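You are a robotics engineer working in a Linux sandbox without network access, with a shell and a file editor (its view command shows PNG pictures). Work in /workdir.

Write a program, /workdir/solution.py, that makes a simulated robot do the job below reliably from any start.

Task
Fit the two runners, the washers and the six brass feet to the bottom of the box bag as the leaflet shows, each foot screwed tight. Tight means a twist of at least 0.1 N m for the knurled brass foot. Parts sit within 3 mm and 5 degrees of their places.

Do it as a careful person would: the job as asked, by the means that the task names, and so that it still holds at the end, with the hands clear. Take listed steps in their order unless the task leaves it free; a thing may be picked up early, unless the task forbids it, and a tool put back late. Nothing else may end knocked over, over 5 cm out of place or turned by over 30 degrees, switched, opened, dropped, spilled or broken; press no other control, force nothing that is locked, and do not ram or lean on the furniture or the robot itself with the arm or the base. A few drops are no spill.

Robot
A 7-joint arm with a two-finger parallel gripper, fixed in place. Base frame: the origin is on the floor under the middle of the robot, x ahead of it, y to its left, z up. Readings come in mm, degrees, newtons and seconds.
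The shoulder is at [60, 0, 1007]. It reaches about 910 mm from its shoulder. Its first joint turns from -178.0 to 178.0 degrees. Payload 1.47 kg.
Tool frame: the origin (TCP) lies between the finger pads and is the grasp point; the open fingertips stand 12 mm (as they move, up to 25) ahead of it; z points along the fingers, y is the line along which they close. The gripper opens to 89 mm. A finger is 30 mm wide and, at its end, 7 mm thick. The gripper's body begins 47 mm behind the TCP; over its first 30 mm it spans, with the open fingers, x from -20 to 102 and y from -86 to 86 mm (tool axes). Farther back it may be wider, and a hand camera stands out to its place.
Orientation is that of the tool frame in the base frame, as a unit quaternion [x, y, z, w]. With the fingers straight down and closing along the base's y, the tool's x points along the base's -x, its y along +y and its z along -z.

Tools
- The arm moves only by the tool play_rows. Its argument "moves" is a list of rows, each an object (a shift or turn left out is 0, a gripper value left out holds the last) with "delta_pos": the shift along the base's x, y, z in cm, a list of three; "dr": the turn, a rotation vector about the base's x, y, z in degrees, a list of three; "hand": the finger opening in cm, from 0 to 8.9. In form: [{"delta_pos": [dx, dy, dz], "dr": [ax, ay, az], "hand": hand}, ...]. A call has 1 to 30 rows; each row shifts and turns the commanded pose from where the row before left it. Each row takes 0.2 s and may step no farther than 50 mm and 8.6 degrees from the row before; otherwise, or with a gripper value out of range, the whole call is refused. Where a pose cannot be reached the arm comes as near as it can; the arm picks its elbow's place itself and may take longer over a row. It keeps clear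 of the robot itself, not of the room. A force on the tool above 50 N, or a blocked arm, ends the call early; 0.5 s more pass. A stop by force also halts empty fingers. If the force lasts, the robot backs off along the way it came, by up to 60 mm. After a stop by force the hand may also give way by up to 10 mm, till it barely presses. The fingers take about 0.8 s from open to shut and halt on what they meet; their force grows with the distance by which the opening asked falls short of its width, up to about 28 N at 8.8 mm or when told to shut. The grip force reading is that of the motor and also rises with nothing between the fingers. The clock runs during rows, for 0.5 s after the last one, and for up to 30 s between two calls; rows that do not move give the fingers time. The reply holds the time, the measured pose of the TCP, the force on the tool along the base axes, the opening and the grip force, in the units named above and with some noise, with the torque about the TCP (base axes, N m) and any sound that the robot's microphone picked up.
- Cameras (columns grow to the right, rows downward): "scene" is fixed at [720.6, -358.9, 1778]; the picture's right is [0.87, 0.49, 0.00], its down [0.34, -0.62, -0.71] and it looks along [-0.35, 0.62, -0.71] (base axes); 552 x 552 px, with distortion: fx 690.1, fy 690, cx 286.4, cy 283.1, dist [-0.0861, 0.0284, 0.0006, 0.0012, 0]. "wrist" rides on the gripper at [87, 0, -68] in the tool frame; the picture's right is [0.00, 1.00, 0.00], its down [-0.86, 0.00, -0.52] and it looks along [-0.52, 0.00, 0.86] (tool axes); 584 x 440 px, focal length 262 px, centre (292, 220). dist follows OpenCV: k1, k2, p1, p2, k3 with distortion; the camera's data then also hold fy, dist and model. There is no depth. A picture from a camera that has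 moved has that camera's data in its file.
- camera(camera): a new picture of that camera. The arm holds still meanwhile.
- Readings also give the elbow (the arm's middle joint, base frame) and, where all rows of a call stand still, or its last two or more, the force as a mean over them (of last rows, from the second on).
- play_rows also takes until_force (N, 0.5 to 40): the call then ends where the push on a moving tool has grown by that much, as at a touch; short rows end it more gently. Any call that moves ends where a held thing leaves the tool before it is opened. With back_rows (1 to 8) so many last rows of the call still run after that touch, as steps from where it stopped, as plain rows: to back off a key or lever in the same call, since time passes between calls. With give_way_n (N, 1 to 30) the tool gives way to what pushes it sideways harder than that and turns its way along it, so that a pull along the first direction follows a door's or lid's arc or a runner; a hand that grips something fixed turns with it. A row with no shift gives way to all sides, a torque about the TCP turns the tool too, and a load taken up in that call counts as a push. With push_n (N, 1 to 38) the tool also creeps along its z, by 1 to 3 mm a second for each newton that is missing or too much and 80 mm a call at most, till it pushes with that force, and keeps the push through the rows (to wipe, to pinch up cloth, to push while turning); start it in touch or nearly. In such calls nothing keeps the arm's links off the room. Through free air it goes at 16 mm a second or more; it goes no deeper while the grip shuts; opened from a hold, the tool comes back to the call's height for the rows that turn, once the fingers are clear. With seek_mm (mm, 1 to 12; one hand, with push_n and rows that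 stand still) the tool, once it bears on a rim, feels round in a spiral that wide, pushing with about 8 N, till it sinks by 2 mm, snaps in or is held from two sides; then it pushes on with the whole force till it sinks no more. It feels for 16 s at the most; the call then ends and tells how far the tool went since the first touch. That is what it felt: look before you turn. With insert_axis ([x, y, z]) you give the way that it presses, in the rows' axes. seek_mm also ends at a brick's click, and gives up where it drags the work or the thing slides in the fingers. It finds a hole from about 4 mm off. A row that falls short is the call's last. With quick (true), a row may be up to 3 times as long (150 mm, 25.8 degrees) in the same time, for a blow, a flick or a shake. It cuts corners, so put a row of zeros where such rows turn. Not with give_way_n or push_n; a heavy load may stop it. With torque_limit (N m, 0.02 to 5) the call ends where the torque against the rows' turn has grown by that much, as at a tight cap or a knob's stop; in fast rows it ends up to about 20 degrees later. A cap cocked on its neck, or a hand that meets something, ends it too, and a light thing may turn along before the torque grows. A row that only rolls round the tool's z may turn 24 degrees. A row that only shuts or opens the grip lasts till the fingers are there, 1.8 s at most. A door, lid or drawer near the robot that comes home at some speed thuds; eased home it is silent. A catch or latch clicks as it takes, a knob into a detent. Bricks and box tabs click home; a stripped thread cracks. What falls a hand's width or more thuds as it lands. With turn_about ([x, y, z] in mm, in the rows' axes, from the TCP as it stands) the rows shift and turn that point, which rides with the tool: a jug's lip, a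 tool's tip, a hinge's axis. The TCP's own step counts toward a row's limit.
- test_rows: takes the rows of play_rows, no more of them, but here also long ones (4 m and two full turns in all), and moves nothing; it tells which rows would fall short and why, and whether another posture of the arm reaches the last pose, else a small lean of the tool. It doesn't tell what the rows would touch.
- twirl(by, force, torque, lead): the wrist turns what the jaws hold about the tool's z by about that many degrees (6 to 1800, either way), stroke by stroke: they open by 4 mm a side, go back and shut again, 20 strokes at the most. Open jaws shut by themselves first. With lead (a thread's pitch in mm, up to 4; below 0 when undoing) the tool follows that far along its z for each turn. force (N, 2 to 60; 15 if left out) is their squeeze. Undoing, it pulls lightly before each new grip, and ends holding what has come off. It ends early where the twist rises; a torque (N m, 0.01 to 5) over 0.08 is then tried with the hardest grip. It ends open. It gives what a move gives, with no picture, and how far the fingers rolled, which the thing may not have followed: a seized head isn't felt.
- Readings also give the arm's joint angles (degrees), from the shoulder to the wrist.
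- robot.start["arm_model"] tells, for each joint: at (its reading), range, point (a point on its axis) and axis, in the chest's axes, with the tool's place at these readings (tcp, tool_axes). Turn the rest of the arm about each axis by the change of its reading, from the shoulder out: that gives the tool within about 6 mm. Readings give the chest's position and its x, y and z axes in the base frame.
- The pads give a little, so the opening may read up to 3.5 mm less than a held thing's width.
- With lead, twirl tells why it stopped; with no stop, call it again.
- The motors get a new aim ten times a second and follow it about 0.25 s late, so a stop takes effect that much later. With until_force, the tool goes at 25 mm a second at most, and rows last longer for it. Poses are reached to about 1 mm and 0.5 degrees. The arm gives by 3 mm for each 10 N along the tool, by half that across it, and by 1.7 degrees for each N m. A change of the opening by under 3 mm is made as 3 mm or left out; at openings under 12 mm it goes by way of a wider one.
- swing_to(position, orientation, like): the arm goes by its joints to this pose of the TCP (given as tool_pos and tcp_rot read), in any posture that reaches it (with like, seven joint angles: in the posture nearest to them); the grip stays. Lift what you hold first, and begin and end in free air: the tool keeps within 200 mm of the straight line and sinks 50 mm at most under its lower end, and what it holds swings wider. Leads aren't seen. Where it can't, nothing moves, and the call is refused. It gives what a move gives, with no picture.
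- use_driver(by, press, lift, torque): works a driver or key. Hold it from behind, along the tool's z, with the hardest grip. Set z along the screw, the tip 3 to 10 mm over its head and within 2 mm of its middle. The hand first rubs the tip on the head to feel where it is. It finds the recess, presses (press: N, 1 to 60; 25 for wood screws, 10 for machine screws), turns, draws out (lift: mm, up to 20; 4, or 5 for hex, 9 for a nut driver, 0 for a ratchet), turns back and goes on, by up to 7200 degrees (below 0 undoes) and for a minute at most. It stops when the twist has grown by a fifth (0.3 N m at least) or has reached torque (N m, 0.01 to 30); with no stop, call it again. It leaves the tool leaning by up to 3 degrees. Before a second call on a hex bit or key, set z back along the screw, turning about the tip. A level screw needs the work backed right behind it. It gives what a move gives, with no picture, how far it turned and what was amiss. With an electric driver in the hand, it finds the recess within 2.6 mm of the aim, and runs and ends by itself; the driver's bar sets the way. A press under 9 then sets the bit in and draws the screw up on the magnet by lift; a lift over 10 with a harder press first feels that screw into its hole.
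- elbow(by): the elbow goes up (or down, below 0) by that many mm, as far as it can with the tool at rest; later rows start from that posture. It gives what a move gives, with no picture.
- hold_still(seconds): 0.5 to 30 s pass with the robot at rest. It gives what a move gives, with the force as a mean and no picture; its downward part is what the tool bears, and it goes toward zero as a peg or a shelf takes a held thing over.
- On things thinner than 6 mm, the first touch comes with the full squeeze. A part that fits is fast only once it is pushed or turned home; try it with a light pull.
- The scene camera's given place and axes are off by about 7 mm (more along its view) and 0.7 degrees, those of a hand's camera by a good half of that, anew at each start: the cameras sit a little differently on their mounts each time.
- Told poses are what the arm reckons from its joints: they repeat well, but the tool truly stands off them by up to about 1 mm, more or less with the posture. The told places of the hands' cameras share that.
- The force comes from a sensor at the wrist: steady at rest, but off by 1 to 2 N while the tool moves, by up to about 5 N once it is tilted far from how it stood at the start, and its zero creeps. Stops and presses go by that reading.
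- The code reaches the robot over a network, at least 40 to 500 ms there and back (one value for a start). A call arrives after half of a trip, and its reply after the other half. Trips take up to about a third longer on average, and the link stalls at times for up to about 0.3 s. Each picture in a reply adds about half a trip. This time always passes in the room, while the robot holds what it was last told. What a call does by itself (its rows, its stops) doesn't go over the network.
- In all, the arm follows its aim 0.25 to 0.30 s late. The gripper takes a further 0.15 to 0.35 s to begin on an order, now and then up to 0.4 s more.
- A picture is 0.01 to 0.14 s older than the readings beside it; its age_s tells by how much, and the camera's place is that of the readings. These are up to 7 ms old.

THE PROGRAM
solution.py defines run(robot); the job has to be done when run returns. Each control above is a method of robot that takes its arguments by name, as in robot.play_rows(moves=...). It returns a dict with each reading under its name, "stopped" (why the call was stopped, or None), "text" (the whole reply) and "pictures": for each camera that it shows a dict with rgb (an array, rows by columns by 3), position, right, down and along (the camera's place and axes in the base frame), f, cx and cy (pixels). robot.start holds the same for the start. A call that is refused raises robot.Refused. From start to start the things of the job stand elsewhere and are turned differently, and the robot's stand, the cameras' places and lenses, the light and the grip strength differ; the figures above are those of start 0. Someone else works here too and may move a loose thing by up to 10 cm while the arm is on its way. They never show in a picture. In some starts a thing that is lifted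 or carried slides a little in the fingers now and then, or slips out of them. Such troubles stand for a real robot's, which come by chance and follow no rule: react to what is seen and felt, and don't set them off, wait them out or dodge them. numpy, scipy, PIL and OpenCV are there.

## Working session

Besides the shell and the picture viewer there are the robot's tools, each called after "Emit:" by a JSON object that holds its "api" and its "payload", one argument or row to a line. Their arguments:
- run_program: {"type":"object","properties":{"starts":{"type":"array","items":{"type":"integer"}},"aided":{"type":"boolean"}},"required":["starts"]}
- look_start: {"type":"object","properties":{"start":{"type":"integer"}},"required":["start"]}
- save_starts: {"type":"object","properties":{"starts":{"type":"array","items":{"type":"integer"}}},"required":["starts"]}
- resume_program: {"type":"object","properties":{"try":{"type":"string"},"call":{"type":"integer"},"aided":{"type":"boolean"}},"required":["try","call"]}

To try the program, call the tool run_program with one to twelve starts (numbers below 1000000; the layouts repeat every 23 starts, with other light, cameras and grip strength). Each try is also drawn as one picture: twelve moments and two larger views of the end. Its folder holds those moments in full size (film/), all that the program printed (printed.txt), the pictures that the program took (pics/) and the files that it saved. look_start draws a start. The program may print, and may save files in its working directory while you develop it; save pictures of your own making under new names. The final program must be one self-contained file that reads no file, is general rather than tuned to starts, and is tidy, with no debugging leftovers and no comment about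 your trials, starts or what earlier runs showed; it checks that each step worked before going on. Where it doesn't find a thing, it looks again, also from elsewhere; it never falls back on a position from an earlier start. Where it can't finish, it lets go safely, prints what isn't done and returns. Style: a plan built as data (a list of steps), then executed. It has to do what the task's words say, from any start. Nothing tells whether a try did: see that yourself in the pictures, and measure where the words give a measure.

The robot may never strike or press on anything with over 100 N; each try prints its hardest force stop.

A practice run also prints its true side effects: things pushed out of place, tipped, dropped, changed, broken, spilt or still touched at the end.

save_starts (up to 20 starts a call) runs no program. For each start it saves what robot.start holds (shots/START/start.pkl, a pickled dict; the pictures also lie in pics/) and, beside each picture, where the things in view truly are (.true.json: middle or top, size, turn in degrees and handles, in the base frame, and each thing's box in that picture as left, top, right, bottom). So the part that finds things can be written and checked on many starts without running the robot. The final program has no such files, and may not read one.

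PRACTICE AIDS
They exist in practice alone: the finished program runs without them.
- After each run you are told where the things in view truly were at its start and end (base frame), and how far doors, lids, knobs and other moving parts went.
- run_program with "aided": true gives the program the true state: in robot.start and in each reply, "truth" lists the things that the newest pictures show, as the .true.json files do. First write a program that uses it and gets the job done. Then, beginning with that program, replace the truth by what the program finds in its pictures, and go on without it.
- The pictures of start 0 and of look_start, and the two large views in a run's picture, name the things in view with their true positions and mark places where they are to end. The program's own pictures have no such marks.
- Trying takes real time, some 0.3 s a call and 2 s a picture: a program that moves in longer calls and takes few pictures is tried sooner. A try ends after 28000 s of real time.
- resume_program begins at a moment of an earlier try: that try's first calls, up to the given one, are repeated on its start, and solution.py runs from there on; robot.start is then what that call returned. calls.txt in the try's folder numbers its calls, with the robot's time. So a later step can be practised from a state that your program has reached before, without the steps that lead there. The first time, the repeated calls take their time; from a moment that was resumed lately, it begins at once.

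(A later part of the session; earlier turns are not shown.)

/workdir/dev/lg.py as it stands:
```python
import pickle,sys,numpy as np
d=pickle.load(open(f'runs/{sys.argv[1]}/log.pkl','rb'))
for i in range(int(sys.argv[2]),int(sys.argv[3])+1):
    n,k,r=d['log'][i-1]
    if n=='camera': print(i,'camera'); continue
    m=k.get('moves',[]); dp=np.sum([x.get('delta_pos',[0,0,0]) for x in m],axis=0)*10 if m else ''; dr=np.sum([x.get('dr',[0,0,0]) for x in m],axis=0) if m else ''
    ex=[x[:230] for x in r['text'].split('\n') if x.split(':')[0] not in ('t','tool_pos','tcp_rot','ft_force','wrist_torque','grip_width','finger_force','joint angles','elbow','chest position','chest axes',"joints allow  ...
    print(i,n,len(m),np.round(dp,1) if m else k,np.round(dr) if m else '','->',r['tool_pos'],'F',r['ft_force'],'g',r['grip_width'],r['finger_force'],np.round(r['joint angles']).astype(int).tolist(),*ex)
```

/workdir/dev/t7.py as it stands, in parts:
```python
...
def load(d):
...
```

```bash
cd /workdir && for s in 7 10 4 21 22; do n=$(grep -m1 "not caught" runs/027_start$s/trace.txt | awk '{print $2}'); echo "== $s call $n"; python3 dev/lg.py 027_start$s $((n-4)) $((n+1)) | cut -c1-260; done
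```

```text
== 7 call 335
331 play_rows 19 [  0.4   0.5 -15.6] [-0. -0. -0.] -> [692.9, 141.3, 906.4] F [0.0, -0.1, 0.1] g 18.0 28.3 [14, 39, -3, 72, 2, 69, -4] stopped in row 13: the force on the tool changed by as much as was asked; the commanded pose now lies on the row's line, as f
332 play_rows 14 [0 0 0] [0 0 0] -> [693.1, 141.4, 906.4] F [-0.7, -0.3, 2.6] g 18.0 27.6 [14, 39, -3, 72, 2, 69, -4] mean force: [-0.8, -0.31, 2.42]
333 play_rows 11 [0 0 0] [   0.    1. -160.] -> [690.7, 139.8, 904.7] F [-4.8, -1.9, 1.3] g 18.0 28.2 [32, 42, -30, 72, 21, 72, 147] mean force: [-5.3, -2.05, 1.69]
334 play_rows 7 [0. 0. 2.] [0 0 0] -> [690.7, 139.8, 904.7] F [-6.3, -2.9, -0.5] g 18.0 27.3 [32, 42, -30, 72, 21, 72, 147] mean force: [-6.31, -2.91, -0.47]
335 play_rows 6 [ 0.  0. -2.] [0 0 0] -> [690.7, 139.8, 904.7] F [-7.4, -3.1, 2.2] g 18.0 27.6 [32, 42, -30, 72, 21, 72, 147] mean force: [-7.4, -2.98, 2.17]
336 play_rows 5 [ 0.   0.  36.9] [0. 0. 0.] -> [693.0, 141.3, 941.3] F [0.1, -0.3, -7.1] g 18.7 28.0 [31, 41, -30, 68, 20, 76, 147] mean force: [-0.26, -0.32, -6.75]
== 10 call 288
284 play_rows 19 [ -0.7   0.2 -14.4] [-0.  0. -0.] -> [363.1, 614.0, 908.8] F [-0.3, 0.0, -0.7] g 18.0 27.7 [58, 50, 11, 52, -9, 78, 7] stopped in row 10: the force on the tool changed by as much as was asked; the commanded pose now lies on the row's line, as 
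285 play_rows 14 [0 0 0] [0 0 0] -> [363.5, 613.9, 906.6] F [-0.5, -1.0, 2.4] g 18.0 27.9 [59, 51, 10, 51, -9, 79, 8] mean force: [-0.46, -0.73, 2.29]
286 play_rows 10 [0 0 0] [   2.   -3. -140.] -> [364.0, 612.6, 905.9] F [-1.5, -4.6, 1.9] g 18.0 27.9 [70, 52, -12, 51, 8, 79, 141] mean force: [-1.52, -4.44, 1.75]
287 play_rows 7 [0. 0. 2.] [0 0 0] -> [364.0, 612.6, 906.0] F [-1.2, -3.5, -0.1] g 18.0 27.4 [69, 52, -12, 50, 8, 80, 141] mean force: [-1.25, -3.6, -0.23]
288 play_rows 6 [ 0.  0. -2.] [0 0 0] -> [364.0, 612.6, 905.9] F [-1.7, -4.6, 2.3] g 18.0 28.0 [69, 52, -12, 50, 8, 80, 141] mean force: [-1.59, -4.41, 2.21]
289 play_rows 5 [ 0.   0.  37.2] [0. 0. 0.] -> [362.5, 614.0, 939.0] F [-2.7, -1.0, -13.6] g 18.3 28.0 [69, 53, -11, 44, 8, 85, 141] mean force: [-1.7, -0.8, -11.86]
== 4 call 246
242 play_rows 19 [  0.   0. -15.] [0. 0. 0.] -> [691.5, 74.5, 908.2] F [-0.5, -0.2, 1.2] g 17.9 28.0 [5, 36, 2, 76, -2, 68, 8] stopped in row 11: the force on the tool changed by as much as was asked; the commanded pose now lies on the row's line, as far along
243 play_rows 14 [0 0 0] [0 0 0] -> [691.5, 74.6, 908.2] F [-0.8, -0.1, 3.1] g 17.9 27.7 [5, 36, 2, 76, -2, 68, 8] mean force: [-0.65, -0.12, 2.68]
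244 play_rows 10 [0 0 0] [  -0.   -1. -140.] -> [690.6, 74.5, 907.9] F [-3.3, -1.6, 1.7] g 17.9 27.6 [22, 38, -22, 76, 14, 69, 139] mean force: [-2.91, -1.57, 1.55]
245 play_rows 7 [0. 0. 2.] [0 0 0] -> [690.9, 74.6, 907.9] F [-2.8, -1.5, 0.0] g 17.9 28.0 [22, 38, -22, 76, 14, 69, 140] mean force: [-2.73, -1.51, 0.07]
246 play_rows 6 [ 0.  0. -2.] [0 0 0] -> [690.9, 74.7, 907.9] F [-3.5, -1.5, 1.5] g 17.9 27.7 [22, 38, -22, 76, 14, 69, 140] mean force: [-3.49, -1.43, 1.45]
247 play_rows 5 [ 0.   0.  35.8] [0. 0. 0.] -> [691.5, 73.9, 938.9] F [-2.0, -2.1, -10.2] g 18.3 27.9 [22, 36, -23, 73, 13, 73, 140] mean force: [-1.32, -1.37, -8.87]
== 21 call 252
248 play_rows 19 [  0.   0. -15.] [0. 0. 0.] -> [339.8, 567.1, 905.0] F [-0.5, 0.4, 0.0] g 18.5 28.2 [53, 36, 15, 79, -10, 67, 9] stopped in row 13: the force on the tool changed by as much as was asked; the commanded pose now lies on the row's line, as far al
249 play_rows 14 [0 0 0] [0 0 0] -> [339.8, 567.0, 905.0] F [0.1, 1.8, 2.3] g 18.5 27.9 [53, 36, 15, 79, -10, 66, 9] mean force: [-0.59, -0.17, 2.43]
250 play_rows 10 [0 0 0] [   1.    1. -140.] -> [339.6, 566.8, 904.5] F [-0.9, 0.8, 2.5] g 18.5 27.4 [70, 34, -8, 80, 5, 65, 141] mean force: [-0.4, 1.54, 1.58]
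251 play_rows 7 [0. 0. 2.] [0 0 0] -> [339.6, 566.8, 904.5] F [-0.4, 0.6, 0.0] g 18.5 27.9 [70, 34, -8, 80, 5, 65, 141] mean force: [-0.47, 0.85, 0.34]
252 play_rows 6 [ 0.  0. -2.] [0 0 0] -> [339.6, 566.8, 904.5] F [-0.8, 0.1, 2.3] g 18.5 27.6 [70, 34, -8, 80, 5, 65, 141] mean force: [-0.7, -0.04, 2.01]
253 play_rows 5 [ 0.   0.  36.6] [0. 0. 0.] -> [342.9, 559.7, 928.3] F [2.2, -7.8, -12.8] g 18.1 27.4 [69, 34, -8, 77, 5, 70, 141] mean force: [1.92, -7.74, -12.51]
== 22 call 297
293 play_rows 19 [  0.   0. -15.] [0. 0. 0.] -> [543.5, -9.6, 906.2] F [0.6, 0.3, -0.2] g 18.1 28.5 [8, 7, -10, 119, 2, 54, -2] stopped in row 12: the force on the tool changed by as much as was asked; the commanded pose now lies on the row's line, as far alon
294 play_rows 14 [0 0 0] [0 0 0] -> [543.5, -9.6, 906.2] F [-0.1, 0.5, 2.7] g 18.1 27.6 [8, 7, -10, 119, 2, 54, -2] mean force: [-0.44, 0.38, 2.69]
295 play_rows 11 [0 0 0] [  -1.    1. -160.] -> [541.0, -10.0, 905.8] F [-5.3, -0.5, 2.0] g 18.1 27.6 [16, 7, -18, 119, 3, 55, 157] mean force: [-5.11, -0.33, 1.79]
296 play_rows 7 [0. 0. 2.] [0 0 0] -> [541.0, -10.0, 905.8] F [-4.5, -0.6, -0.2] g 18.1 27.4 [16, 7, -18, 119, 3, 55, 157] mean force: [-4.51, -0.63, -0.12]
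297 play_rows 6 [ 0.  0. -2.] [0 0 0] -> [541.1, -10.1, 905.8] F [-5.5, -0.8, 1.8] g 18.1 28.1 [16, 7, -18, 119, 3, 55, 157] mean force: [-5.46, -0.65, 1.71]
298 play_rows 5 [ 0.   0.  36.9] [0. 0. 0.] -> [543.4, -9.2, 941.5] F [0.9, 0.0, -5.9] g 18.5 27.7 [16, 4, -18, 116, 2, 60, 158] mean force: [0.34, 0.41, -6.27]
```

```bash
cd /workdir && cat > dev/t44.py <<'EOF'
import pickle,glob,sys,numpy as np
for d in sorted(glob.glob(f'runs/{sys.argv[1]}_start*')):
    L=pickle.load(open(d+'/log.pkl','rb'))['log']
    for i,(n,k,r) in enumerate(L):
        if n=='play_rows' and k.get('push_n')==2:
            a,b,c,e=L[i-1][2],r,L[i+1][2],L[i+2][2]
            print(d[5:],i+1,'z',[x['tool_pos'][2] for x in (a,b,c,e)],'Fz',[x['ft_force'][2] for x in (a,b,c,e)],'lat',np.round(np.hypot(*b['ft_force'][:2]),1), 'next', L[i+3][0])
EOF
python3 dev/t44.py 027
```

```text
027_start10 262 z [906.3, 905.8, 905.9, 905.9] Fz [2.5, 0.9, -4.6, -1.1] lat 0.9 next twirl
027_start10 286 z [906.6, 905.9, 906.0, 905.9] Fz [2.4, 1.9, -0.1, 2.3] lat 4.8 next play_rows
027_start13 294 z [906.8, 906.4, 906.7, 906.7] Fz [3.4, 1.1, -4.5, -0.3] lat 0.6 next twirl
027_start13 318 z [906.4, 906.0, 906.0, 906.0] Fz [3.1, 2.2, -2.0, 2.2] lat 0.2 next twirl
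027_start13 343 z [906.5, 906.2, 906.2, 906.2] Fz [3.0, 1.8, -3.4, -0.5] lat 2.5 next twirl
027_start13 419 z [906.5, 906.2, 906.1, 906.1] Fz [2.8, 0.8, -4.7, -0.4] lat 0.5 next twirl
027_start13 476 z [907.7, 907.1, 907.1, 907.1] Fz [3.5, 1.1, -3.2, 0.3] lat 2.6 next twirl
027_start13 594 z [907.1, 906.8, 906.8, 906.8] Fz [2.8, 2.4, -4.1, -2.3] lat 3.2 next twirl
027_start15 275 z [908.0, 907.4, 907.4, 907.4] Fz [3.0, 2.5, -0.5, 2.1] lat 2.7 next twirl
027_start15 315 z [907.1, 906.7, 906.7, 906.7] Fz [2.8, 2.6, -1.8, 2.1] lat 0.4 next twirl
027_start15 339 z [908.1, 907.6, 907.7, 907.6] Fz [3.0, 1.0, -4.6, -0.7] lat 0.4 next twirl
027_start15 408 z [906.9, 906.4, 906.4, 906.4] Fz [2.7, 0.5, -2.9, -0.6] lat 0.9 next twirl
027_start15 448 z [907.8, 907.4, 907.4, 907.4] Fz [2.6, 2.3, -2.7, 1.8] lat 0.1 next twirl
027_start15 520 z [907.4, 907.1, 907.1, 907.1] Fz [1.6, 2.2, -2.9, 1.6] lat 0.4 next twirl
027_start17 324 z [908.5, 908.1, 908.1, 908.1] Fz [1.6, 1.8, -3.8, 0.1] lat 2.3 next twirl
027_start17 365 z [907.2, 906.8, 906.8, 906.8] Fz [3.3, 2.3, -1.9, 2.2] lat 0.3 next twirl
027_start17 390 z [907.6, 907.3, 907.3, 907.3] Fz [2.0, 2.0, -2.0, 0.7] lat 2.5 next twirl
027_start17 431 z [907.3, 906.9, 907.0, 907.0] Fz [3.8, 1.2, -4.0, 0.2] lat 1.4 next twirl
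027_start17 475 z [906.8, 906.4, 906.4, 906.4] Fz [1.6, 1.7, -1.8, 1.4] lat 4.1 next twirl
027_start17 549 z [907.5, 907.2, 907.2, 907.2] Fz [1.5, 2.3, -1.2, 1.8] lat 2.2 next twirl
027_start21 250 z [905.0, 904.5, 904.5, 904.5] Fz [2.3, 2.5, 0.0, 2.3] lat 1.2 next play_rows
027_start22 244 z [906.5, 906.2, 906.2, 906.2] Fz [4.2, 1.1, -4.3, -1.0] lat 2.1 next twirl
027_start22 268 z [907.0, 906.5, 906.5, 906.5] Fz [2.5, 2.6, -1.3, 0.6] lat 4.2 next twirl
027_start22 295 z [906.2, 905.8, 905.8, 905.8] Fz [2.7, 2.0, -0.2, 1.8] lat 5.3 next play_rows
027_start4 220 z [907.1, 907.1, 907.1, 907.1] Fz [1.4, 1.5, -2.7, 0.0] lat 4.0 next twirl
027_start4 244 z [908.2, 907.9, 907.9, 907.9] Fz [3.1, 1.7, 0.0, 1.5] lat 3.7 next play_rows
027_start7 217 z [906.6, 906.1, 906.1, 906.1] Fz [2.5, 2.2, -2.5, -0.4] lat 3.7 next twirl
027_start7 293 z [906.2, 905.4, 905.4, 905.4] Fz [2.8, 1.4, -2.7, -0.1] lat 3.1 next twirl
027_start7 333 z [906.4, 904.7, 904.7, 904.7] Fz [2.6, 1.3, -0.5, 2.2] lat 5.2 next play_rows
027_start8 225 z [907.8, 907.6, 907.6, 907.6] Fz [2.2, 2.2, -2.5, 1.4] lat 3.4 next twirl
027_start8 250 z [906.9, 906.5, 906.5, 906.5] Fz [2.7, 1.5, -5.3, -1.4] lat 3.1 next twirl
027_start8 278 z [907.5, 907.2, 907.2, 907.2] Fz [2.5, 2.4, -1.3, 0.5] lat 5.1 next twirl
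027_start8 308 z [906.5, 906.2, 906.2, 906.2] Fz [2.5, 2.6, -1.5, 2.2] lat 0.9 next twirl
027_start8 333 z [907.5, 907.0, 907.0, 907.0] Fz [2.8, 1.3, -2.7, 1.0] lat 3.5 next twirl
027_start8 374 z [907.6, 907.2, 907.2, 907.2] Fz [4.4, 2.6, -2.6, 2.3] lat 0.9 next twirl
027_start9 260 z [907.2, 906.8, 906.8, 906.8] Fz [2.8, 1.7, -4.5, -0.1] lat 3.0 next twirl
027_start9 284 z [906.6, 906.2, 906.2, 906.2] Fz [3.1, 0.5, -3.3, 0.1] lat 2.6 next twirl
027_start9 308 z [907.5, 907.1, 907.2, 907.1] Fz [2.5, 2.5, -2.0, 2.0] lat 1.9 next twirl
027_start9 332 z [906.5, 906.2, 906.2, 906.2] Fz [2.6, 2.9, -2.5, 2.5] lat 0.8 next twirl
027_start9 360 z [906.9, 906.5, 906.5, 906.5] Fz [2.3, 1.8, -2.6, 2.2] lat 3.1 next twirl
027_start9 385 z [907.0, 906.2, 906.5, 906.4] Fz [2.3, 0.8, -6.1, -1.0] lat 2.6 next twirl
```

```bash
cd /workdir && for s in 13 17 8 16 21; do for n in $(grep "does not go on" runs/027_start$s/trace.txt | awk '{print $2}'); do echo "== $s call $n"; grep -E "^    $((n-3)) |^    $((n-2)) " runs/027_start$s/trace.txt | cut -c1-130; python3 dev/lg.py 027_start$s $((n-1)) $((n+1)) | cut -c1-200; done; done
```

```text
== 13 call 198
    195 line_up washer shift [-0.9 -0.2 -0.7] tilt 1.5 err 0.70 true-est [1.7 0.4 0.7] tilt 0
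    195 bag_shift stud shift [-0.6 -0.3  0. ] tilt 0.0 err 0.48 
197 play_rows 23 [  0.4  -0.  -17.9] [ 0. -0.  0.] -> [408.8, 394.4, 902.4] F [0.1, -0.2, 0.8] g 22.1 28.0 [28, 16, 22, 110, -7, 56, 8] stopped in row 14: the force on the tool changed by as much as w
198 play_rows 14 [0 0 0] [0 0 0] -> [408.2, 393.8, 900.2] F [0.1, 0.0, 0.4] g 22.1 27.4 [28, 16, 22, 110, -7, 56, 8] mean force: [-0.3, -0.54, 2.87]
199 play_rows 5 [ 0.   0.  39.8] [0. 0. 0.] -> [408.9, 394.1, 940.2] F [0.3, 0.1, 0.0] g 22.1 28.2 [28, 13, 23, 106, -6, 62, 8] mean force: [0.16, -0.01, 0.21]
== 13 call 205
    202 line_up washer shift [-1.4 -0.7 -0.1] tilt 4.8 err 0.63 true-est [2.5 1.6 2.2] tilt 3
    202 bag_shift stud shift [-0.9 -0.5  0. ] tilt 0.0 err 0.68 
204 play_rows 23 [  0.   0. -19.] [0. 0. 0.] -> [408.6, 395.1, 901.0] F [0.4, 0.1, 0.4] g 22.1 27.7 [28, 14, 22, 112, -7, 54, 8] stopped in row 15: the force on the tool changed by as much as was aske
205 play_rows 14 [0 0 0] [0 0 0] -> [408.4, 394.7, 900.8] F [-0.4, -0.8, 4.1] g 22.1 27.9 [28, 14, 22, 112, -7, 54, 8] mean force: [-0.17, -0.48, 2.75]
206 play_rows 5 [ 0.   0.  39.2] [0. 0. 0.] -> [408.7, 394.9, 938.6] F [0.3, -0.1, 0.3] g 22.1 28.1 [28, 12, 23, 108, -5, 59, 7] mean force: [0.18, 0.0, 0.37]
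== 17 call 229
    226 line_up washer shift [-0.5 -0.6 -0.2] tilt 0.4 err 0.38 true-est [0.4 1.4 0.6] tilt 0
    226 bag_shift stud shift [0.4 0.7 0. ] tilt 0.0 err 0.43 
228 play_rows 23 [  0.   0. -19.] [0. 0. 0.] -> [324.0, 550.6, 901.6] F [-0.2, 0.6, 0.4] g 22.3 23.8 [49, 32, 20, 86, -12, 64, 11] stopped in row 14: the force on the tool changed by as much as was as
229 play_rows 14 [0 0 0] [0 0 0] -> [323.0, 550.1, 900.4] F [-1.0, -0.1, 2.8] g 22.3 23.8 [49, 32, 20, 87, -12, 63, 12] mean force: [-1.03, -0.53, 2.75]
230 play_rows 5 [ 0.   0.  39.6] [0. 0. 0.] -> [322.9, 550.2, 939.2] F [-0.2, 1.0, 0.4] g 22.3 23.8 [49, 30, 21, 83, -11, 69, 11] mean force: [-0.38, 0.86, 0.77]
== 8 call 154
    151 line_up washer shift [-0.5 -0.1 -0.5] tilt 0.3 err 0.39 true-est [0.5 0.4 0.3] tilt 0
    151 bag_shift stud shift [0.5 0.1 0. ] tilt 0.0 err 0.30 
153 play_rows 23 [  0.   0. -19.] [0. 0. 0.] -> [517.9, 159.7, 902.6] F [-0.1, -0.4, 0.2] g 23.6 27.7 [9, 7, 11, 120, -2, 52, 6] stopped in row 12: the force on the tool changed by as much as was aske
154 play_rows 14 [0 0 0] [0 0 0] -> [517.0, 160.0, 900.2] F [0.3, -0.2, 0.2] g 23.6 28.0 [9, 7, 11, 121, -2, 52, 6] mean force: [-0.84, -0.44, 2.4]
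155 play_rows 5 [ 0.   0.  39.8] [0. 0. 0.] -> [517.6, 159.8, 939.8] F [0.2, -0.2, -0.1] g 23.6 27.9 [9, 4, 11, 117, -1, 58, 5] mean force: [0.02, -0.27, -0.08]
== 16 call 150
    147 line_up washer shift [-0.3 -0.7 -0.5] tilt 1.0 err 0.76 true-est [0.7 0.6 0.4] tilt 0
    147 bag_shift stud shift [-0.   0.4  0. ] tilt 0.0 err 0.49 
149 play_rows 23 [  0.9  -0.4 -18.8] [-0. -0. -0.] -> [355.3, 482.5, 901.7] F [-0.2, -0.1, 1.0] g 22.6 27.4 [36, 24, 26, 99, -12, 60, 6] stopped in row 12: the force on the tool changed by as much as 
150 play_rows 14 [0 0 0] [0 0 0] -> [355.3, 482.4, 901.0] F [-0.7, -0.3, 1.8] g 22.6 28.0 [36, 24, 26, 99, -12, 60, 6] mean force: [-0.76, -0.2, 2.69]
151 play_rows 5 [ 0.  0. 39.] [0. 0. 0.] -> [355.4, 482.0, 939.9] F [0.0, 0.4, 0.4] g 22.6 27.8 [36, 22, 27, 96, -11, 65, 6] mean force: [-0.11, 0.27, 0.58]
== 16 call 157
    154 line_up washer shift [-0.4 -0.8 -0.4] tilt 3.9 err 0.76 true-est [0.7 1.2 1.6] tilt 2
    154 bag_shift stud shift [ 0.1 -0.1  0. ] tilt 0.0 err 0.46 
156 play_rows 23 [  0.7  -0.3 -18.7] [0. 0. 0.] -> [355.5, 482.6, 901.5] F [0.1, 0.4, 1.6] g 22.6 27.2 [35, 23, 27, 101, -12, 58, 6] stopped in row 13: the force on the tool changed by as much as was 
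157 play_rows 14 [0 0 0] [0 0 0] -> [355.2, 482.3, 900.9] F [-0.7, -0.2, 2.2] g 22.6 27.9 [35, 23, 27, 101, -12, 58, 6] mean force: [-0.29, 0.06, 2.42]
158 play_rows 5 [ 0.   0.  39.1] [0. 0. 0.] -> [355.2, 482.7, 938.3] F [0.1, 0.5, 0.5] g 22.6 27.7 [35, 21, 27, 98, -10, 63, 5] mean force: [0.02, 0.43, 0.75]
== 16 call 164
    161 line_up washer shift [-0.1 -0.1 -0.4] tilt 1.5 err 0.53 true-est [1.2 1.7 2.7] tilt 2
    161 bag_shift stud shift [0.3 0.8 0. ] tilt 0.0 err 0.46 
163 play_rows 23 [  0.   0. -19.] [0. 0. 0.] -> [354.7, 483.3, 901.2] F [0.1, 0.6, 0.9] g 22.6 28.1 [34, 20, 27, 106, -11, 52, 6] stopped in row 13: the force on the tool changed by as much as was ask
164 play_rows 14 [0 0 0] [0 0 0] -> [354.5, 482.9, 901.0] F [0.2, 0.7, 1.7] g 21.8 27.3 [34, 20, 27, 106, -11, 51, 6] mean force: [-0.17, 0.12, 2.59]
165 play_rows 5 [ 0.  0. 39.] [0. 0. 0.] -> [354.6, 483.4, 939.3] F [-0.1, 0.3, 0.9] g 21.8 28.0 [34, 18, 28, 102, -9, 57, 5] mean force: [-0.23, 0.21, 0.86]
== 21 call 113
    110 line_up washer shift [-0.4 -0.6 -0.8] tilt 0.1 err 0.74 true-est [0.9 0.7 0.7] tilt 0
    110 bag_shift stud shift [0.2 0.2 0. ] tilt 0.0 err 0.43 
112 play_rows 23 [ -0.1   1.1 -19.3] [-0.  0. -0.] -> [340.4, 568.7, 901.7] F [0.1, -0.9, 0.8] g 22.5 27.4 [57, 36, 9, 78, -6, 67, 7] stopped in row 10: the force on the tool changed by as much as was
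113 play_rows 14 [0 0 0] [0 0 0] -> [340.4, 568.6, 900.2] F [0.1, -0.4, 1.3] g 22.5 28.4 [57, 36, 9, 78, -6, 67, 7] mean force: [0.03, -0.62, 2.82]
114 play_rows 5 [ 0.   0.  39.8] [0. 0. 0.] -> [340.9, 568.3, 939.8] F [0.0, 0.2, -0.3] g 22.5 27.5 [57, 35, 10, 73, -6, 72, 7] mean force: [0.17, -0.1, -0.03]
```

```bash
cd /workdir && for s in 6 16; do n=$(grep -m1 "refused" runs/027_start$s/trace.txt | awk '{print $2}'); echo "== $s call $n"; python3 dev/lg.py 027_start$s $((n-7)) $((n+2)) | cut -c1-220; done; grep -h "swing_to" runs/027_start*/trace.txt | grep -v "t[0-9] \|t1[0-9] " | awk '{print $0}' | cut -c1-130 | head -50
```

```text
== 6 call 108
101 play_rows 26 [191.9 -29.3 122.6] [-31.  34. 127.] -> [261.1, 287.3, 940.9] F [0.1, 0.7, 0.3] g 38.1 0.1 [-21, 90, 116, 121, -56, 117, -8] mean force: [0.29, 0.62, 0.45]
102 play_rows 3 [0 0 0] [0 0 0] -> [261.1, 287.2, 940.9] F [0.0, 0.8, 0.4] g 50.8 0.0 [-21, 90, 116, 121, -56, 117, -8] mean force: [0.19, 0.73, 0.42]
103 play_rows 16 [ -39.3  -24.8 -139.6] [ 0. -0.  0.] -> [221.8, 261.9, 800.5] F [0.6, 0.4, 0.0] g 50.8 0.1 [-32, 98, 98, 139, -71, 106, -9] mean force: [0.51, 0.42, 0.02]
104 camera
105 play_rows 19 [ -8.1  -4.9 -27.7] [ 0. -0. -0.] -> [213.6, 257.7, 772.5] F [0.4, 0.8, 0.5] g 50.8 0.0 [-34, 98, 93, 141, -75, 103, -9] mean force: [0.4, 0.8, 0.58]
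106 play_rows 3 [0 0 0] [0 0 0] -> [213.6, 257.7, 772.4] F [0.2, 0.7, 0.5] g 26.4 28.0 [-34, 98, 93, 141, -75, 103, -9] mean force: [0.45, 0.77, 0.62]
107 play_rows 10 [ 46.8  29.9 167.5] [0. 0. 0.] -> [260.4, 287.8, 939.8] F [0.5, 0.8, 0.0] g 26.4 27.9 [-22, 87, 115, 121, -55, 114, -9] mean force: [0.34, 0.76, 0.2]
108 play_rows 11 [-28.6  51.3  90. ] [  2. -18. -56.] -> [231.7, 338.6, 1029.5] F [0.0, 0.1, 0.2] g 26.4 27.7 [-23, 65, 123, 121, -51, 102, 46] mean force: [0.03, 0.08, 0.44]
109 play_rows 4 [0. 0. 0.] [0. 0. 0.] -> [231.8, 338.6, 1029.4] F [0.0, 0.1, 0.3] g 26.4 27.8 [-23, 65, 123, 121, -51, 102, 46] mean force: [0.11, -0.02, 0.33]
110 play_rows 4 [0. 0. 0.] [0. 0. 0.] -> [231.8, 338.6, 1029.4] F [0.0, 0.0, 0.3] g 26.4 28.1 [-23, 65, 123, 121, -51, 102, 46] mean force: [0.15, -0.02, 0.33]
== 16 call 278
271 camera
272 play_rows 8 [-36.   33.8 101.1] [ 5. -3. 30.] -> [237.6, 701.2, 940.0] F [0.2, 0.5, 0.9] g 30.3 0.0 [46, 53, 54, 65, -47, 65, 21] mean force: [0.1, 0.63, 1.16]
273 play_rows 16 [  10.5   39.3 -141.8] [0. 0. 0.] -> [248.7, 740.5, 798.2] F [0.0, 0.5, 1.1] g 30.3 0.0 [54, 71, 48, 52, -53, 57, 20] mean force: [0.08, 0.72, 1.03]
274 camera
275 play_rows 19 [  2.6   8.  -28.8] [0. 0. 0.] -> [250.5, 748.5, 769.6] F [0.2, 0.7, 1.0] g 30.3 0.1 [58, 76, 46, 46, -52, 56, 18] mean force: [0.3, 0.67, 1.03]
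276 play_rows 3 [0 0 0] [0 0 0] -> [250.4, 748.5, 769.6] F [0.1, 0.7, 1.1] g 18.5 27.6 [58, 76, 46, 46, -52, 56, 18] mean force: [0.2, 0.72, 1.1]
277 play_rows 10 [-12.6 -47.3 170.6] [0. 0. 0.] -> [237.5, 701.2, 940.7] F [0.3, 0.5, 0.9] g 18.5 27.8 [46, 53, 54, 65, -47, 65, 21] mean force: [0.28, 0.34, 1.11]
278 play_rows 14 [ -35.4 -348.7   89.3] [-15.   5.  -7.] -> [202.2, 352.3, 1029.9] F [0.3, 0.3, 0.5] g 18.5 28.0 [-44, 37, 127, 124, -29, 81, 26] mean force: [0.18, -0.2, 0.64]
279 play_rows 4 [0. 0. 0.] [0. 0. 0.] -> [202.3, 352.3, 1030.0] F [0.3, 0.3, 0.5] g 18.5 28.0 [-44, 37, 128, 124, -29, 81, 26] mean force: [0.3, 0.27, 0.5]
280 play_rows 4 [0. 0. 0.] [0. 0. 0.] -> [202.3, 352.3, 1030.0] F [0.4, 0.3, 0.4] g 18.5 28.1 [-44, 37, 128, 124, -29, 81, 26] mean force: [0.32, 0.29, 0.49]
  31 swing_to t54 [ 223.3  343.6 1029.9] F [-0.2 -0.3 -0.1] g 37.7 J [64.  0.  0. 73.  0.] None []
  38 swing_to t66 [ 222.8  343.6 1029.8] F [ 0.3 -0.2 -0.3] g 37.7 J [67. -2. -1. 73.  1.] None []
  223 swing_to t449 [ 222.6  343.5 1030.3] F [-0.1  0.  -0.6] g 35.7 J [64.  0.  0. 73.  0.] None []
real 860 calls 314 t 660.7 {'play_rows': 710, 'camera': 41, 'swing_to': 5, 'hold_still': 2, 'twirl': 58}
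  31 swing_to t54 [ 267.8  318.4 1030.1] F [-0.1  0.   0. ] g 37.6 J [54.  2.  1. 73. -1.] None []
  38 swing_to t65 [ 267.5  317.9 1029.9] F [0.  0.1 0.2] g 37.6 J [56.  1.  1. 74. -0.] None []
  276 swing_to t572 [ 267.8  318.3 1030.4] F [ 0.5 -0.1  0.5] g 30.1 J [55.  2.  0. 73. -0.] None []
  354 swing_to t804 [ 267.7  318.1 1030.2] F [0.2 0.1 0.3] g 30.7 J [53.  4.  1. 73. -1.] None []
  384 swing_to t877 [ 267.8  318.3 1030.1] F [0.1 0.2 0.2] g 30.4 J [55.  2.  1. 73. -0.] None []
  518 swing_to t1251 [ 268.1  318.2 1029.7] F [0.3 0.4 0.1] g 30.4 J [55.  1.  1. 73. -1.] None []
  538 swing_to t1283 [ 267.6  318.3 1029.7] F [0.3 0.5 0.1] g 29.6 J [55.  2.  0. 73. -0.] None []
real 1814 calls 601 t 1458.1 {'play_rows': 1121, 'camera': 74, 'swing_to': 10, 'hold_still': 4, 'twirl': 323}
  31 swing_to t53 [ 247.8  330.1 1030.2] F [ 0.   0.3 -0.3] g 38. J [58.  2.  1. 74. -1.] None []
  236 swing_to t465 [ 247.9  330.4 1030.4] F [0.5 0.2 0.2] g 35.6 J [58.  2.  1. 73. -0.] None []
  374 swing_to t842 [ 247.7  330.5 1030.1] F [ 0.5  0.1 -0.5] g 29.5 J [58.  2.  1. 74. -0.] None []
  486 swing_to t1128 [ 248.2  329.9 1029.3] F [ 0.6  0.4 -0.4] g 30.1 J [58.  2.  0. 73. -0.] None []
real 1503 calls 527 t 1246.4 {'play_rows': 1010, 'camera': 65, 'swing_to': 7, 'hold_still': 2, 'twirl': 306}
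  33 swing_to t52 [ 202.4  352.7 1030.2] F [-0.2  0.5  0.4] g 37.7 J [70. -1. -0. 73.  0.] None []
  182 swing_to t357 [ 202.6  352.6 1029.5] F [0.1 0.6 0.9] g 35.9 J [69. -1. -0. 73.  0.] None []
  !! 278 swing_to was refused: it found no way there; nothing moved
  !! 279 swing_to was refused: it found no way there; nothing moved
  !! 280 swing_to was refused: it found no way there; nothing moved
  !! 281 swing_to was refused: it found no way there; nothing moved
  !! 282 swing_to was refused: it found no way there; nothing moved
  !! 283 swing_to was refused: it found no way there; nothing moved
  !! 284 swing_to was refused: it found no way there; nothing moved
  !! 285 swing_to was refused: it found no way there; nothing moved
  !! 286 swing_to was refused: it found no way there; nothing moved
  !! 287 swing_to was refused: it found no way there; nothing moved
  !! 288 swing_to was refused: it found no way there; nothing moved
real 675 calls 288 t 589.9 {'play_rows': 558, 'camera': 36, 'swing_to': 3, 'hold_still': 1}
  31 swing_to t55 [ 273.   314.2 1030.6] F [-0.6  0.2 -0.2] g 38.4 J [54.  2.  0. 73. -0.] None []
  131 swing_to t254 [ 272.6  314.7 1029.9] F [-0.1  0.   0.2] g 37.5 J [54.  2.  0. 73. -0.] None []
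  444 swing_to t1020 [ 273.6  314.7 1030.1] F [0.7 1.  1.3] g 31.3 J [54.  2.  1. 73. -1.] None []
  514 swing_to t1213 [ 272.9  314.7 1030. ] F [0.8 0.7 1. ] g 30.1 J [54.  2.  0. 73. -0.] None []
real 1653 calls 556 t 1338.2 {'play_rows': 1089, 'camera': 64, 'swing_to': 8, 'hold_still': 3, 'twirl': 320}
  31 swing_to t55 [ 267.5  318.2 1029.6] F [-0.4  0.   0.4] g 38.4 J [55.  2.  0. 73. -0.] None []
  44 swing_to t85 [ 268.1  318.3 1029.7] F [-0.4 -0.2 -0.1] g 26. J [56.  1.  0. 73. -0.] None []
  98 swing_to t201 [ 268.1  318.1 1030.1] F [0.1 0.  0.1] g 35.7 J [55.  1.  0. 73. -0.] None []
  215 swing_to t441 [ 268.2  317.9 1030.1] F [-0.1  0.5 -0.2] g 36.3 J [55.  1.  0. 73. -0.] None []
real 744 calls 267 t 549.8 {'play_rows': 663, 'camera': 33, 'swing_to': 8, 'hold_still': 3}
  35 swing_to t62 [ 435.    63.5 1030.2] F [-0.1  0.4 -0.1] g 38.1 J [ 9.  0.  0. 73.  0.] None []
  75 swing_to t147 [ 435.2   63.2 1029.6] F [ 0.   0.2 -0.1] g 38.5 J [10. -1. -0. 73.  0.] None []
  98 swing_to t195 [ 434.5   63.7 1030. ] F [-0.2  0.1 -0.2] g 37.7 J [10. -0.  0. 73.  0.] None []
  165 swing_to t336 [ 435.    63.1 1029.8] F [ 0.2  0.7 -0.5] g 35.5 J [ 9.  1.  0. 73. -0.] None []
  279 swing_to t630 [ 434.9   63.4 1030. ] F [ 0.6  0.9 -0.2] g 30.7 J [11. -1. -1. 73.  0.] None []
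  312 swing_to t695 [ 434.4   63.5 1030.5] F [0.6 1.1 0.1] g 30. J [ 8.  2.  0. 73. -1.] None []
  317 swing_to t721 [ 434.8   63.1 1030. ] F [0.8 0.2 0. ] g 30. J [ 9.  0.  0. 73. -0.] None []
real 1048 calls 333 t 752.8 {'play_rows': 803, 'camera': 40, 'swing_to': 5, 'hold_still': 4, 'twirl': 114}
  31 swing_to t62 [ 437.    47.1 1029.8] F [-0.2 -0.1  0.4] g 37.4 J [ 6.  1.  0. 73. -0.] None []
```

```bash
cd /workdir && cat > solution.py <<'EOF'
import numpy as np
def show(tag, r):
    ex=[x[:200] for x in r['text'].split('\n') if x.split(':')[0] not in ('t','tool_pos','tcp_rot','ft_force','wrist_torque','grip_width','finger_force','joint angles','elbow','chest position','chest axes',"joints allow a turn about the tool's z of")]
    print(tag, r['t'], r['tool_pos'], 'g', r['grip_width'], np.round(r['joint angles']).tolist(), r['elbow'], ex)
    return r
def run(robot):
    show('start', robot.start)
    for k in range(3):
        try: show('elbow', robot.elbow(by=300))
        except robot.Refused as e: print(e)
    show('out', robot.play_rows(moves=[{"delta_pos":[1.5,3,0]}]*8+[{}]*3))
    try: show('elbow', robot.elbow(by=300))
    except robot.Refused as e: print(e)
    show('side', robot.play_rows(moves=[{"delta_pos":[3,-3,0]}]*8+[{}]*3))
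    try: show('elbow', robot.elbow(by=300))
    except robot.Refused as e: print(e)
    show('in', robot.play_rows(moves=[{"delta_pos":[-3,0,0]}]*8+[{}]*3))
    try: show('elbow', robot.elbow(by=300))
    except robot.Refused as e: print(e)
EOF
```

```text
(no output)
```

Emit:
{"api": "resume_program", "payload": {
  "try": "027_start6",
  "call": 108
}}

```text
start 6: the program ran to its end; ended at 260 s after 9 calls; force stops 0; side effects: feet runner0 is still touched; picture: runs/028_start6/film.png
truly, at the start (base frame, mm): tan leather runner middle [172.0, 349.0, 759.0], turned -45.0 degrees; tan leather runner middle [211.0, 388.0, 759.0], turned -45.0 degrees; black washer middle [97.0, 522.0, 758.0], turned -45.0 degrees; black washer middle [139.0, 564.0, 758.0], turned -45.0 degrees; black washer middle [182.0, 606.0, 758.0], turned -45.0 degrees; black washer middle [390.0, 231.0, 758.0], turned -23.0 degrees; black washer middle [414.0, 286.0, 758.0], turned -23.0 degrees; black washer middle [437.0, 341.0, 758.0], turned -23.0 degrees; knurled brass foot middle [223.0, 746.0, 747.0], turned -173.0 degrees; knurled brass foot middle [58.0, 461.0, 747.0], turned 152.0 degrees; knurled brass foot middle [117.0, 630.0, 755.0], turned 90.0 degrees; knurled brass foot middle [307.0, 219.0, 747.0], turned -121.0 degrees; knurled brass foot middle [182.0, 274.0, 747.0], turned 65.0 degrees; knurled brass foot middle [352.0, 165.0, 747.0], turned -108.0 degrees; red tint bottle middle [444.0, 99.0, 782.0], turned -49.0 degrees; black tint bottle middle [500.0, 155.0, 782.0], turned -25.0 degrees
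truly, at the end (base frame, mm): tan leather runner middle [351.0, 338.0, 1009.0], turned -117.0 degrees; tan leather runner middle [330.0, 506.0, 867.0], turned -45.0 degrees; black washer middle [97.0, 522.0, 758.0], turned -45.0 degrees; black washer middle [139.0, 564.0, 758.0], turned -45.0 degrees; black washer middle [182.0, 606.0, 758.0], turned -45.0 degrees; black washer middle [390.0, 231.0, 758.0], turned -23.0 degrees; black washer middle [414.0, 286.0, 758.0], turned -23.0 degrees; black washer middle [437.0, 341.0, 758.0], turned -23.0 degrees; knurled brass foot middle [223.0, 746.0, 747.0], turned -173.0 degrees; knurled brass foot middle [58.0, 461.0, 747.0], turned 152.0 degrees; knurled brass foot middle [117.0, 630.0, 755.0], turned 90.0 degrees; knurled brass foot middle [182.0, 274.0, 747.0], turned 65.0 degrees; knurled brass foot middle [352.0, 165.0, 747.0], turned -108.0 degrees; upturned box bag middle [301.0, 478.0, 816.0], turned -45.0 degrees; fittings board middle [438.0, 275.0, 751.0], turned -23.0 degrees; runner rest middle [198.0, 372.0, 747.0], turned -40.0 degrees
start 243.3 [231.5, 338.3, 1029.5] g 26.4 [-23.0, 65.0, 123.0, 121.0, -51.0, 102.0, 46.0] [309.9, -60.0, 1155.9] ['mean force: [0.03, 0.08, 0.44]']
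elbow 245.1 [231.6, 338.7, 1029.4] g 26.4 [-73.0, 25.0, 144.0, 126.0, -15.0, 75.0, 14.0] [114.0, -71.8, 1290.9] ['out of reach, approached as far as the arm can: row 1']
elbow 246.3 [231.6, 338.8, 1029.2] g 26.4 [-84.0, 22.0, 152.0, 126.0, -11.0, 74.0, 10.0] [91.0, -64.0, 1296.0] ['out of reach, approached as far as the arm can: row 1']
elbow 247.3 [231.7, 338.7, 1029.3] g 26.4 [-84.0, 22.0, 152.0, 126.0, -11.0, 74.0, 10.0] [91.0, -64.0, 1296.0] ['out of reach, approached as far as the arm can: row 1']
out 250.2 [351.9, 579.0, 1029.4] g 26.4 [-102.0, -43.0, 150.0, 49.0, 20.0, 92.0, -8.0] [136.0, 222.0, 1189.9] ['mean force: [-0.09, 0.51, 0.76]']
elbow 251.5 [351.9, 578.8, 1029.4] g 26.4 [-111.0, -41.0, 169.0, 49.0, 7.0, 90.0, -3.0] [152.9, 210.9, 1195.0] ['out of reach, approached as far as the arm can: row 1']
side 254.4 [591.9, 338.7, 1029.6] g 26.0 [-128.0, -38.0, 145.0, 60.0, 20.0, 88.0, -40.0] [214.1, 150.1, 1213.0] ['mean force: [0.18, -0.17, 0.53]']
elbow 255.7 [592.0, 338.7, 1029.9] g 26.0 [-137.0, -35.0, 162.0, 60.0, 10.0, 86.0, -36.0] [222.9, 129.9, 1219.1] ['out of reach, approached as far as the arm can: row 1']
in 258.6 [351.3, 339.1, 1029.1] g 26.0 [-97.0, 7.0, 149.0, 114.0, -4.0, 72.0, -10.0] [87.9, 3.0, 1303.0] ['mean force: [-0.11, 0.18, 0.31]']
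elbow 259.6 [351.5, 339.1, 1029.2] g 26.0 [-97.0, 7.0, 149.0, 114.0, -4.0, 72.0, -10.0] [87.9, 3.0, 1303.0] ['out of reach, approached as far as the arm can: row 1']
```

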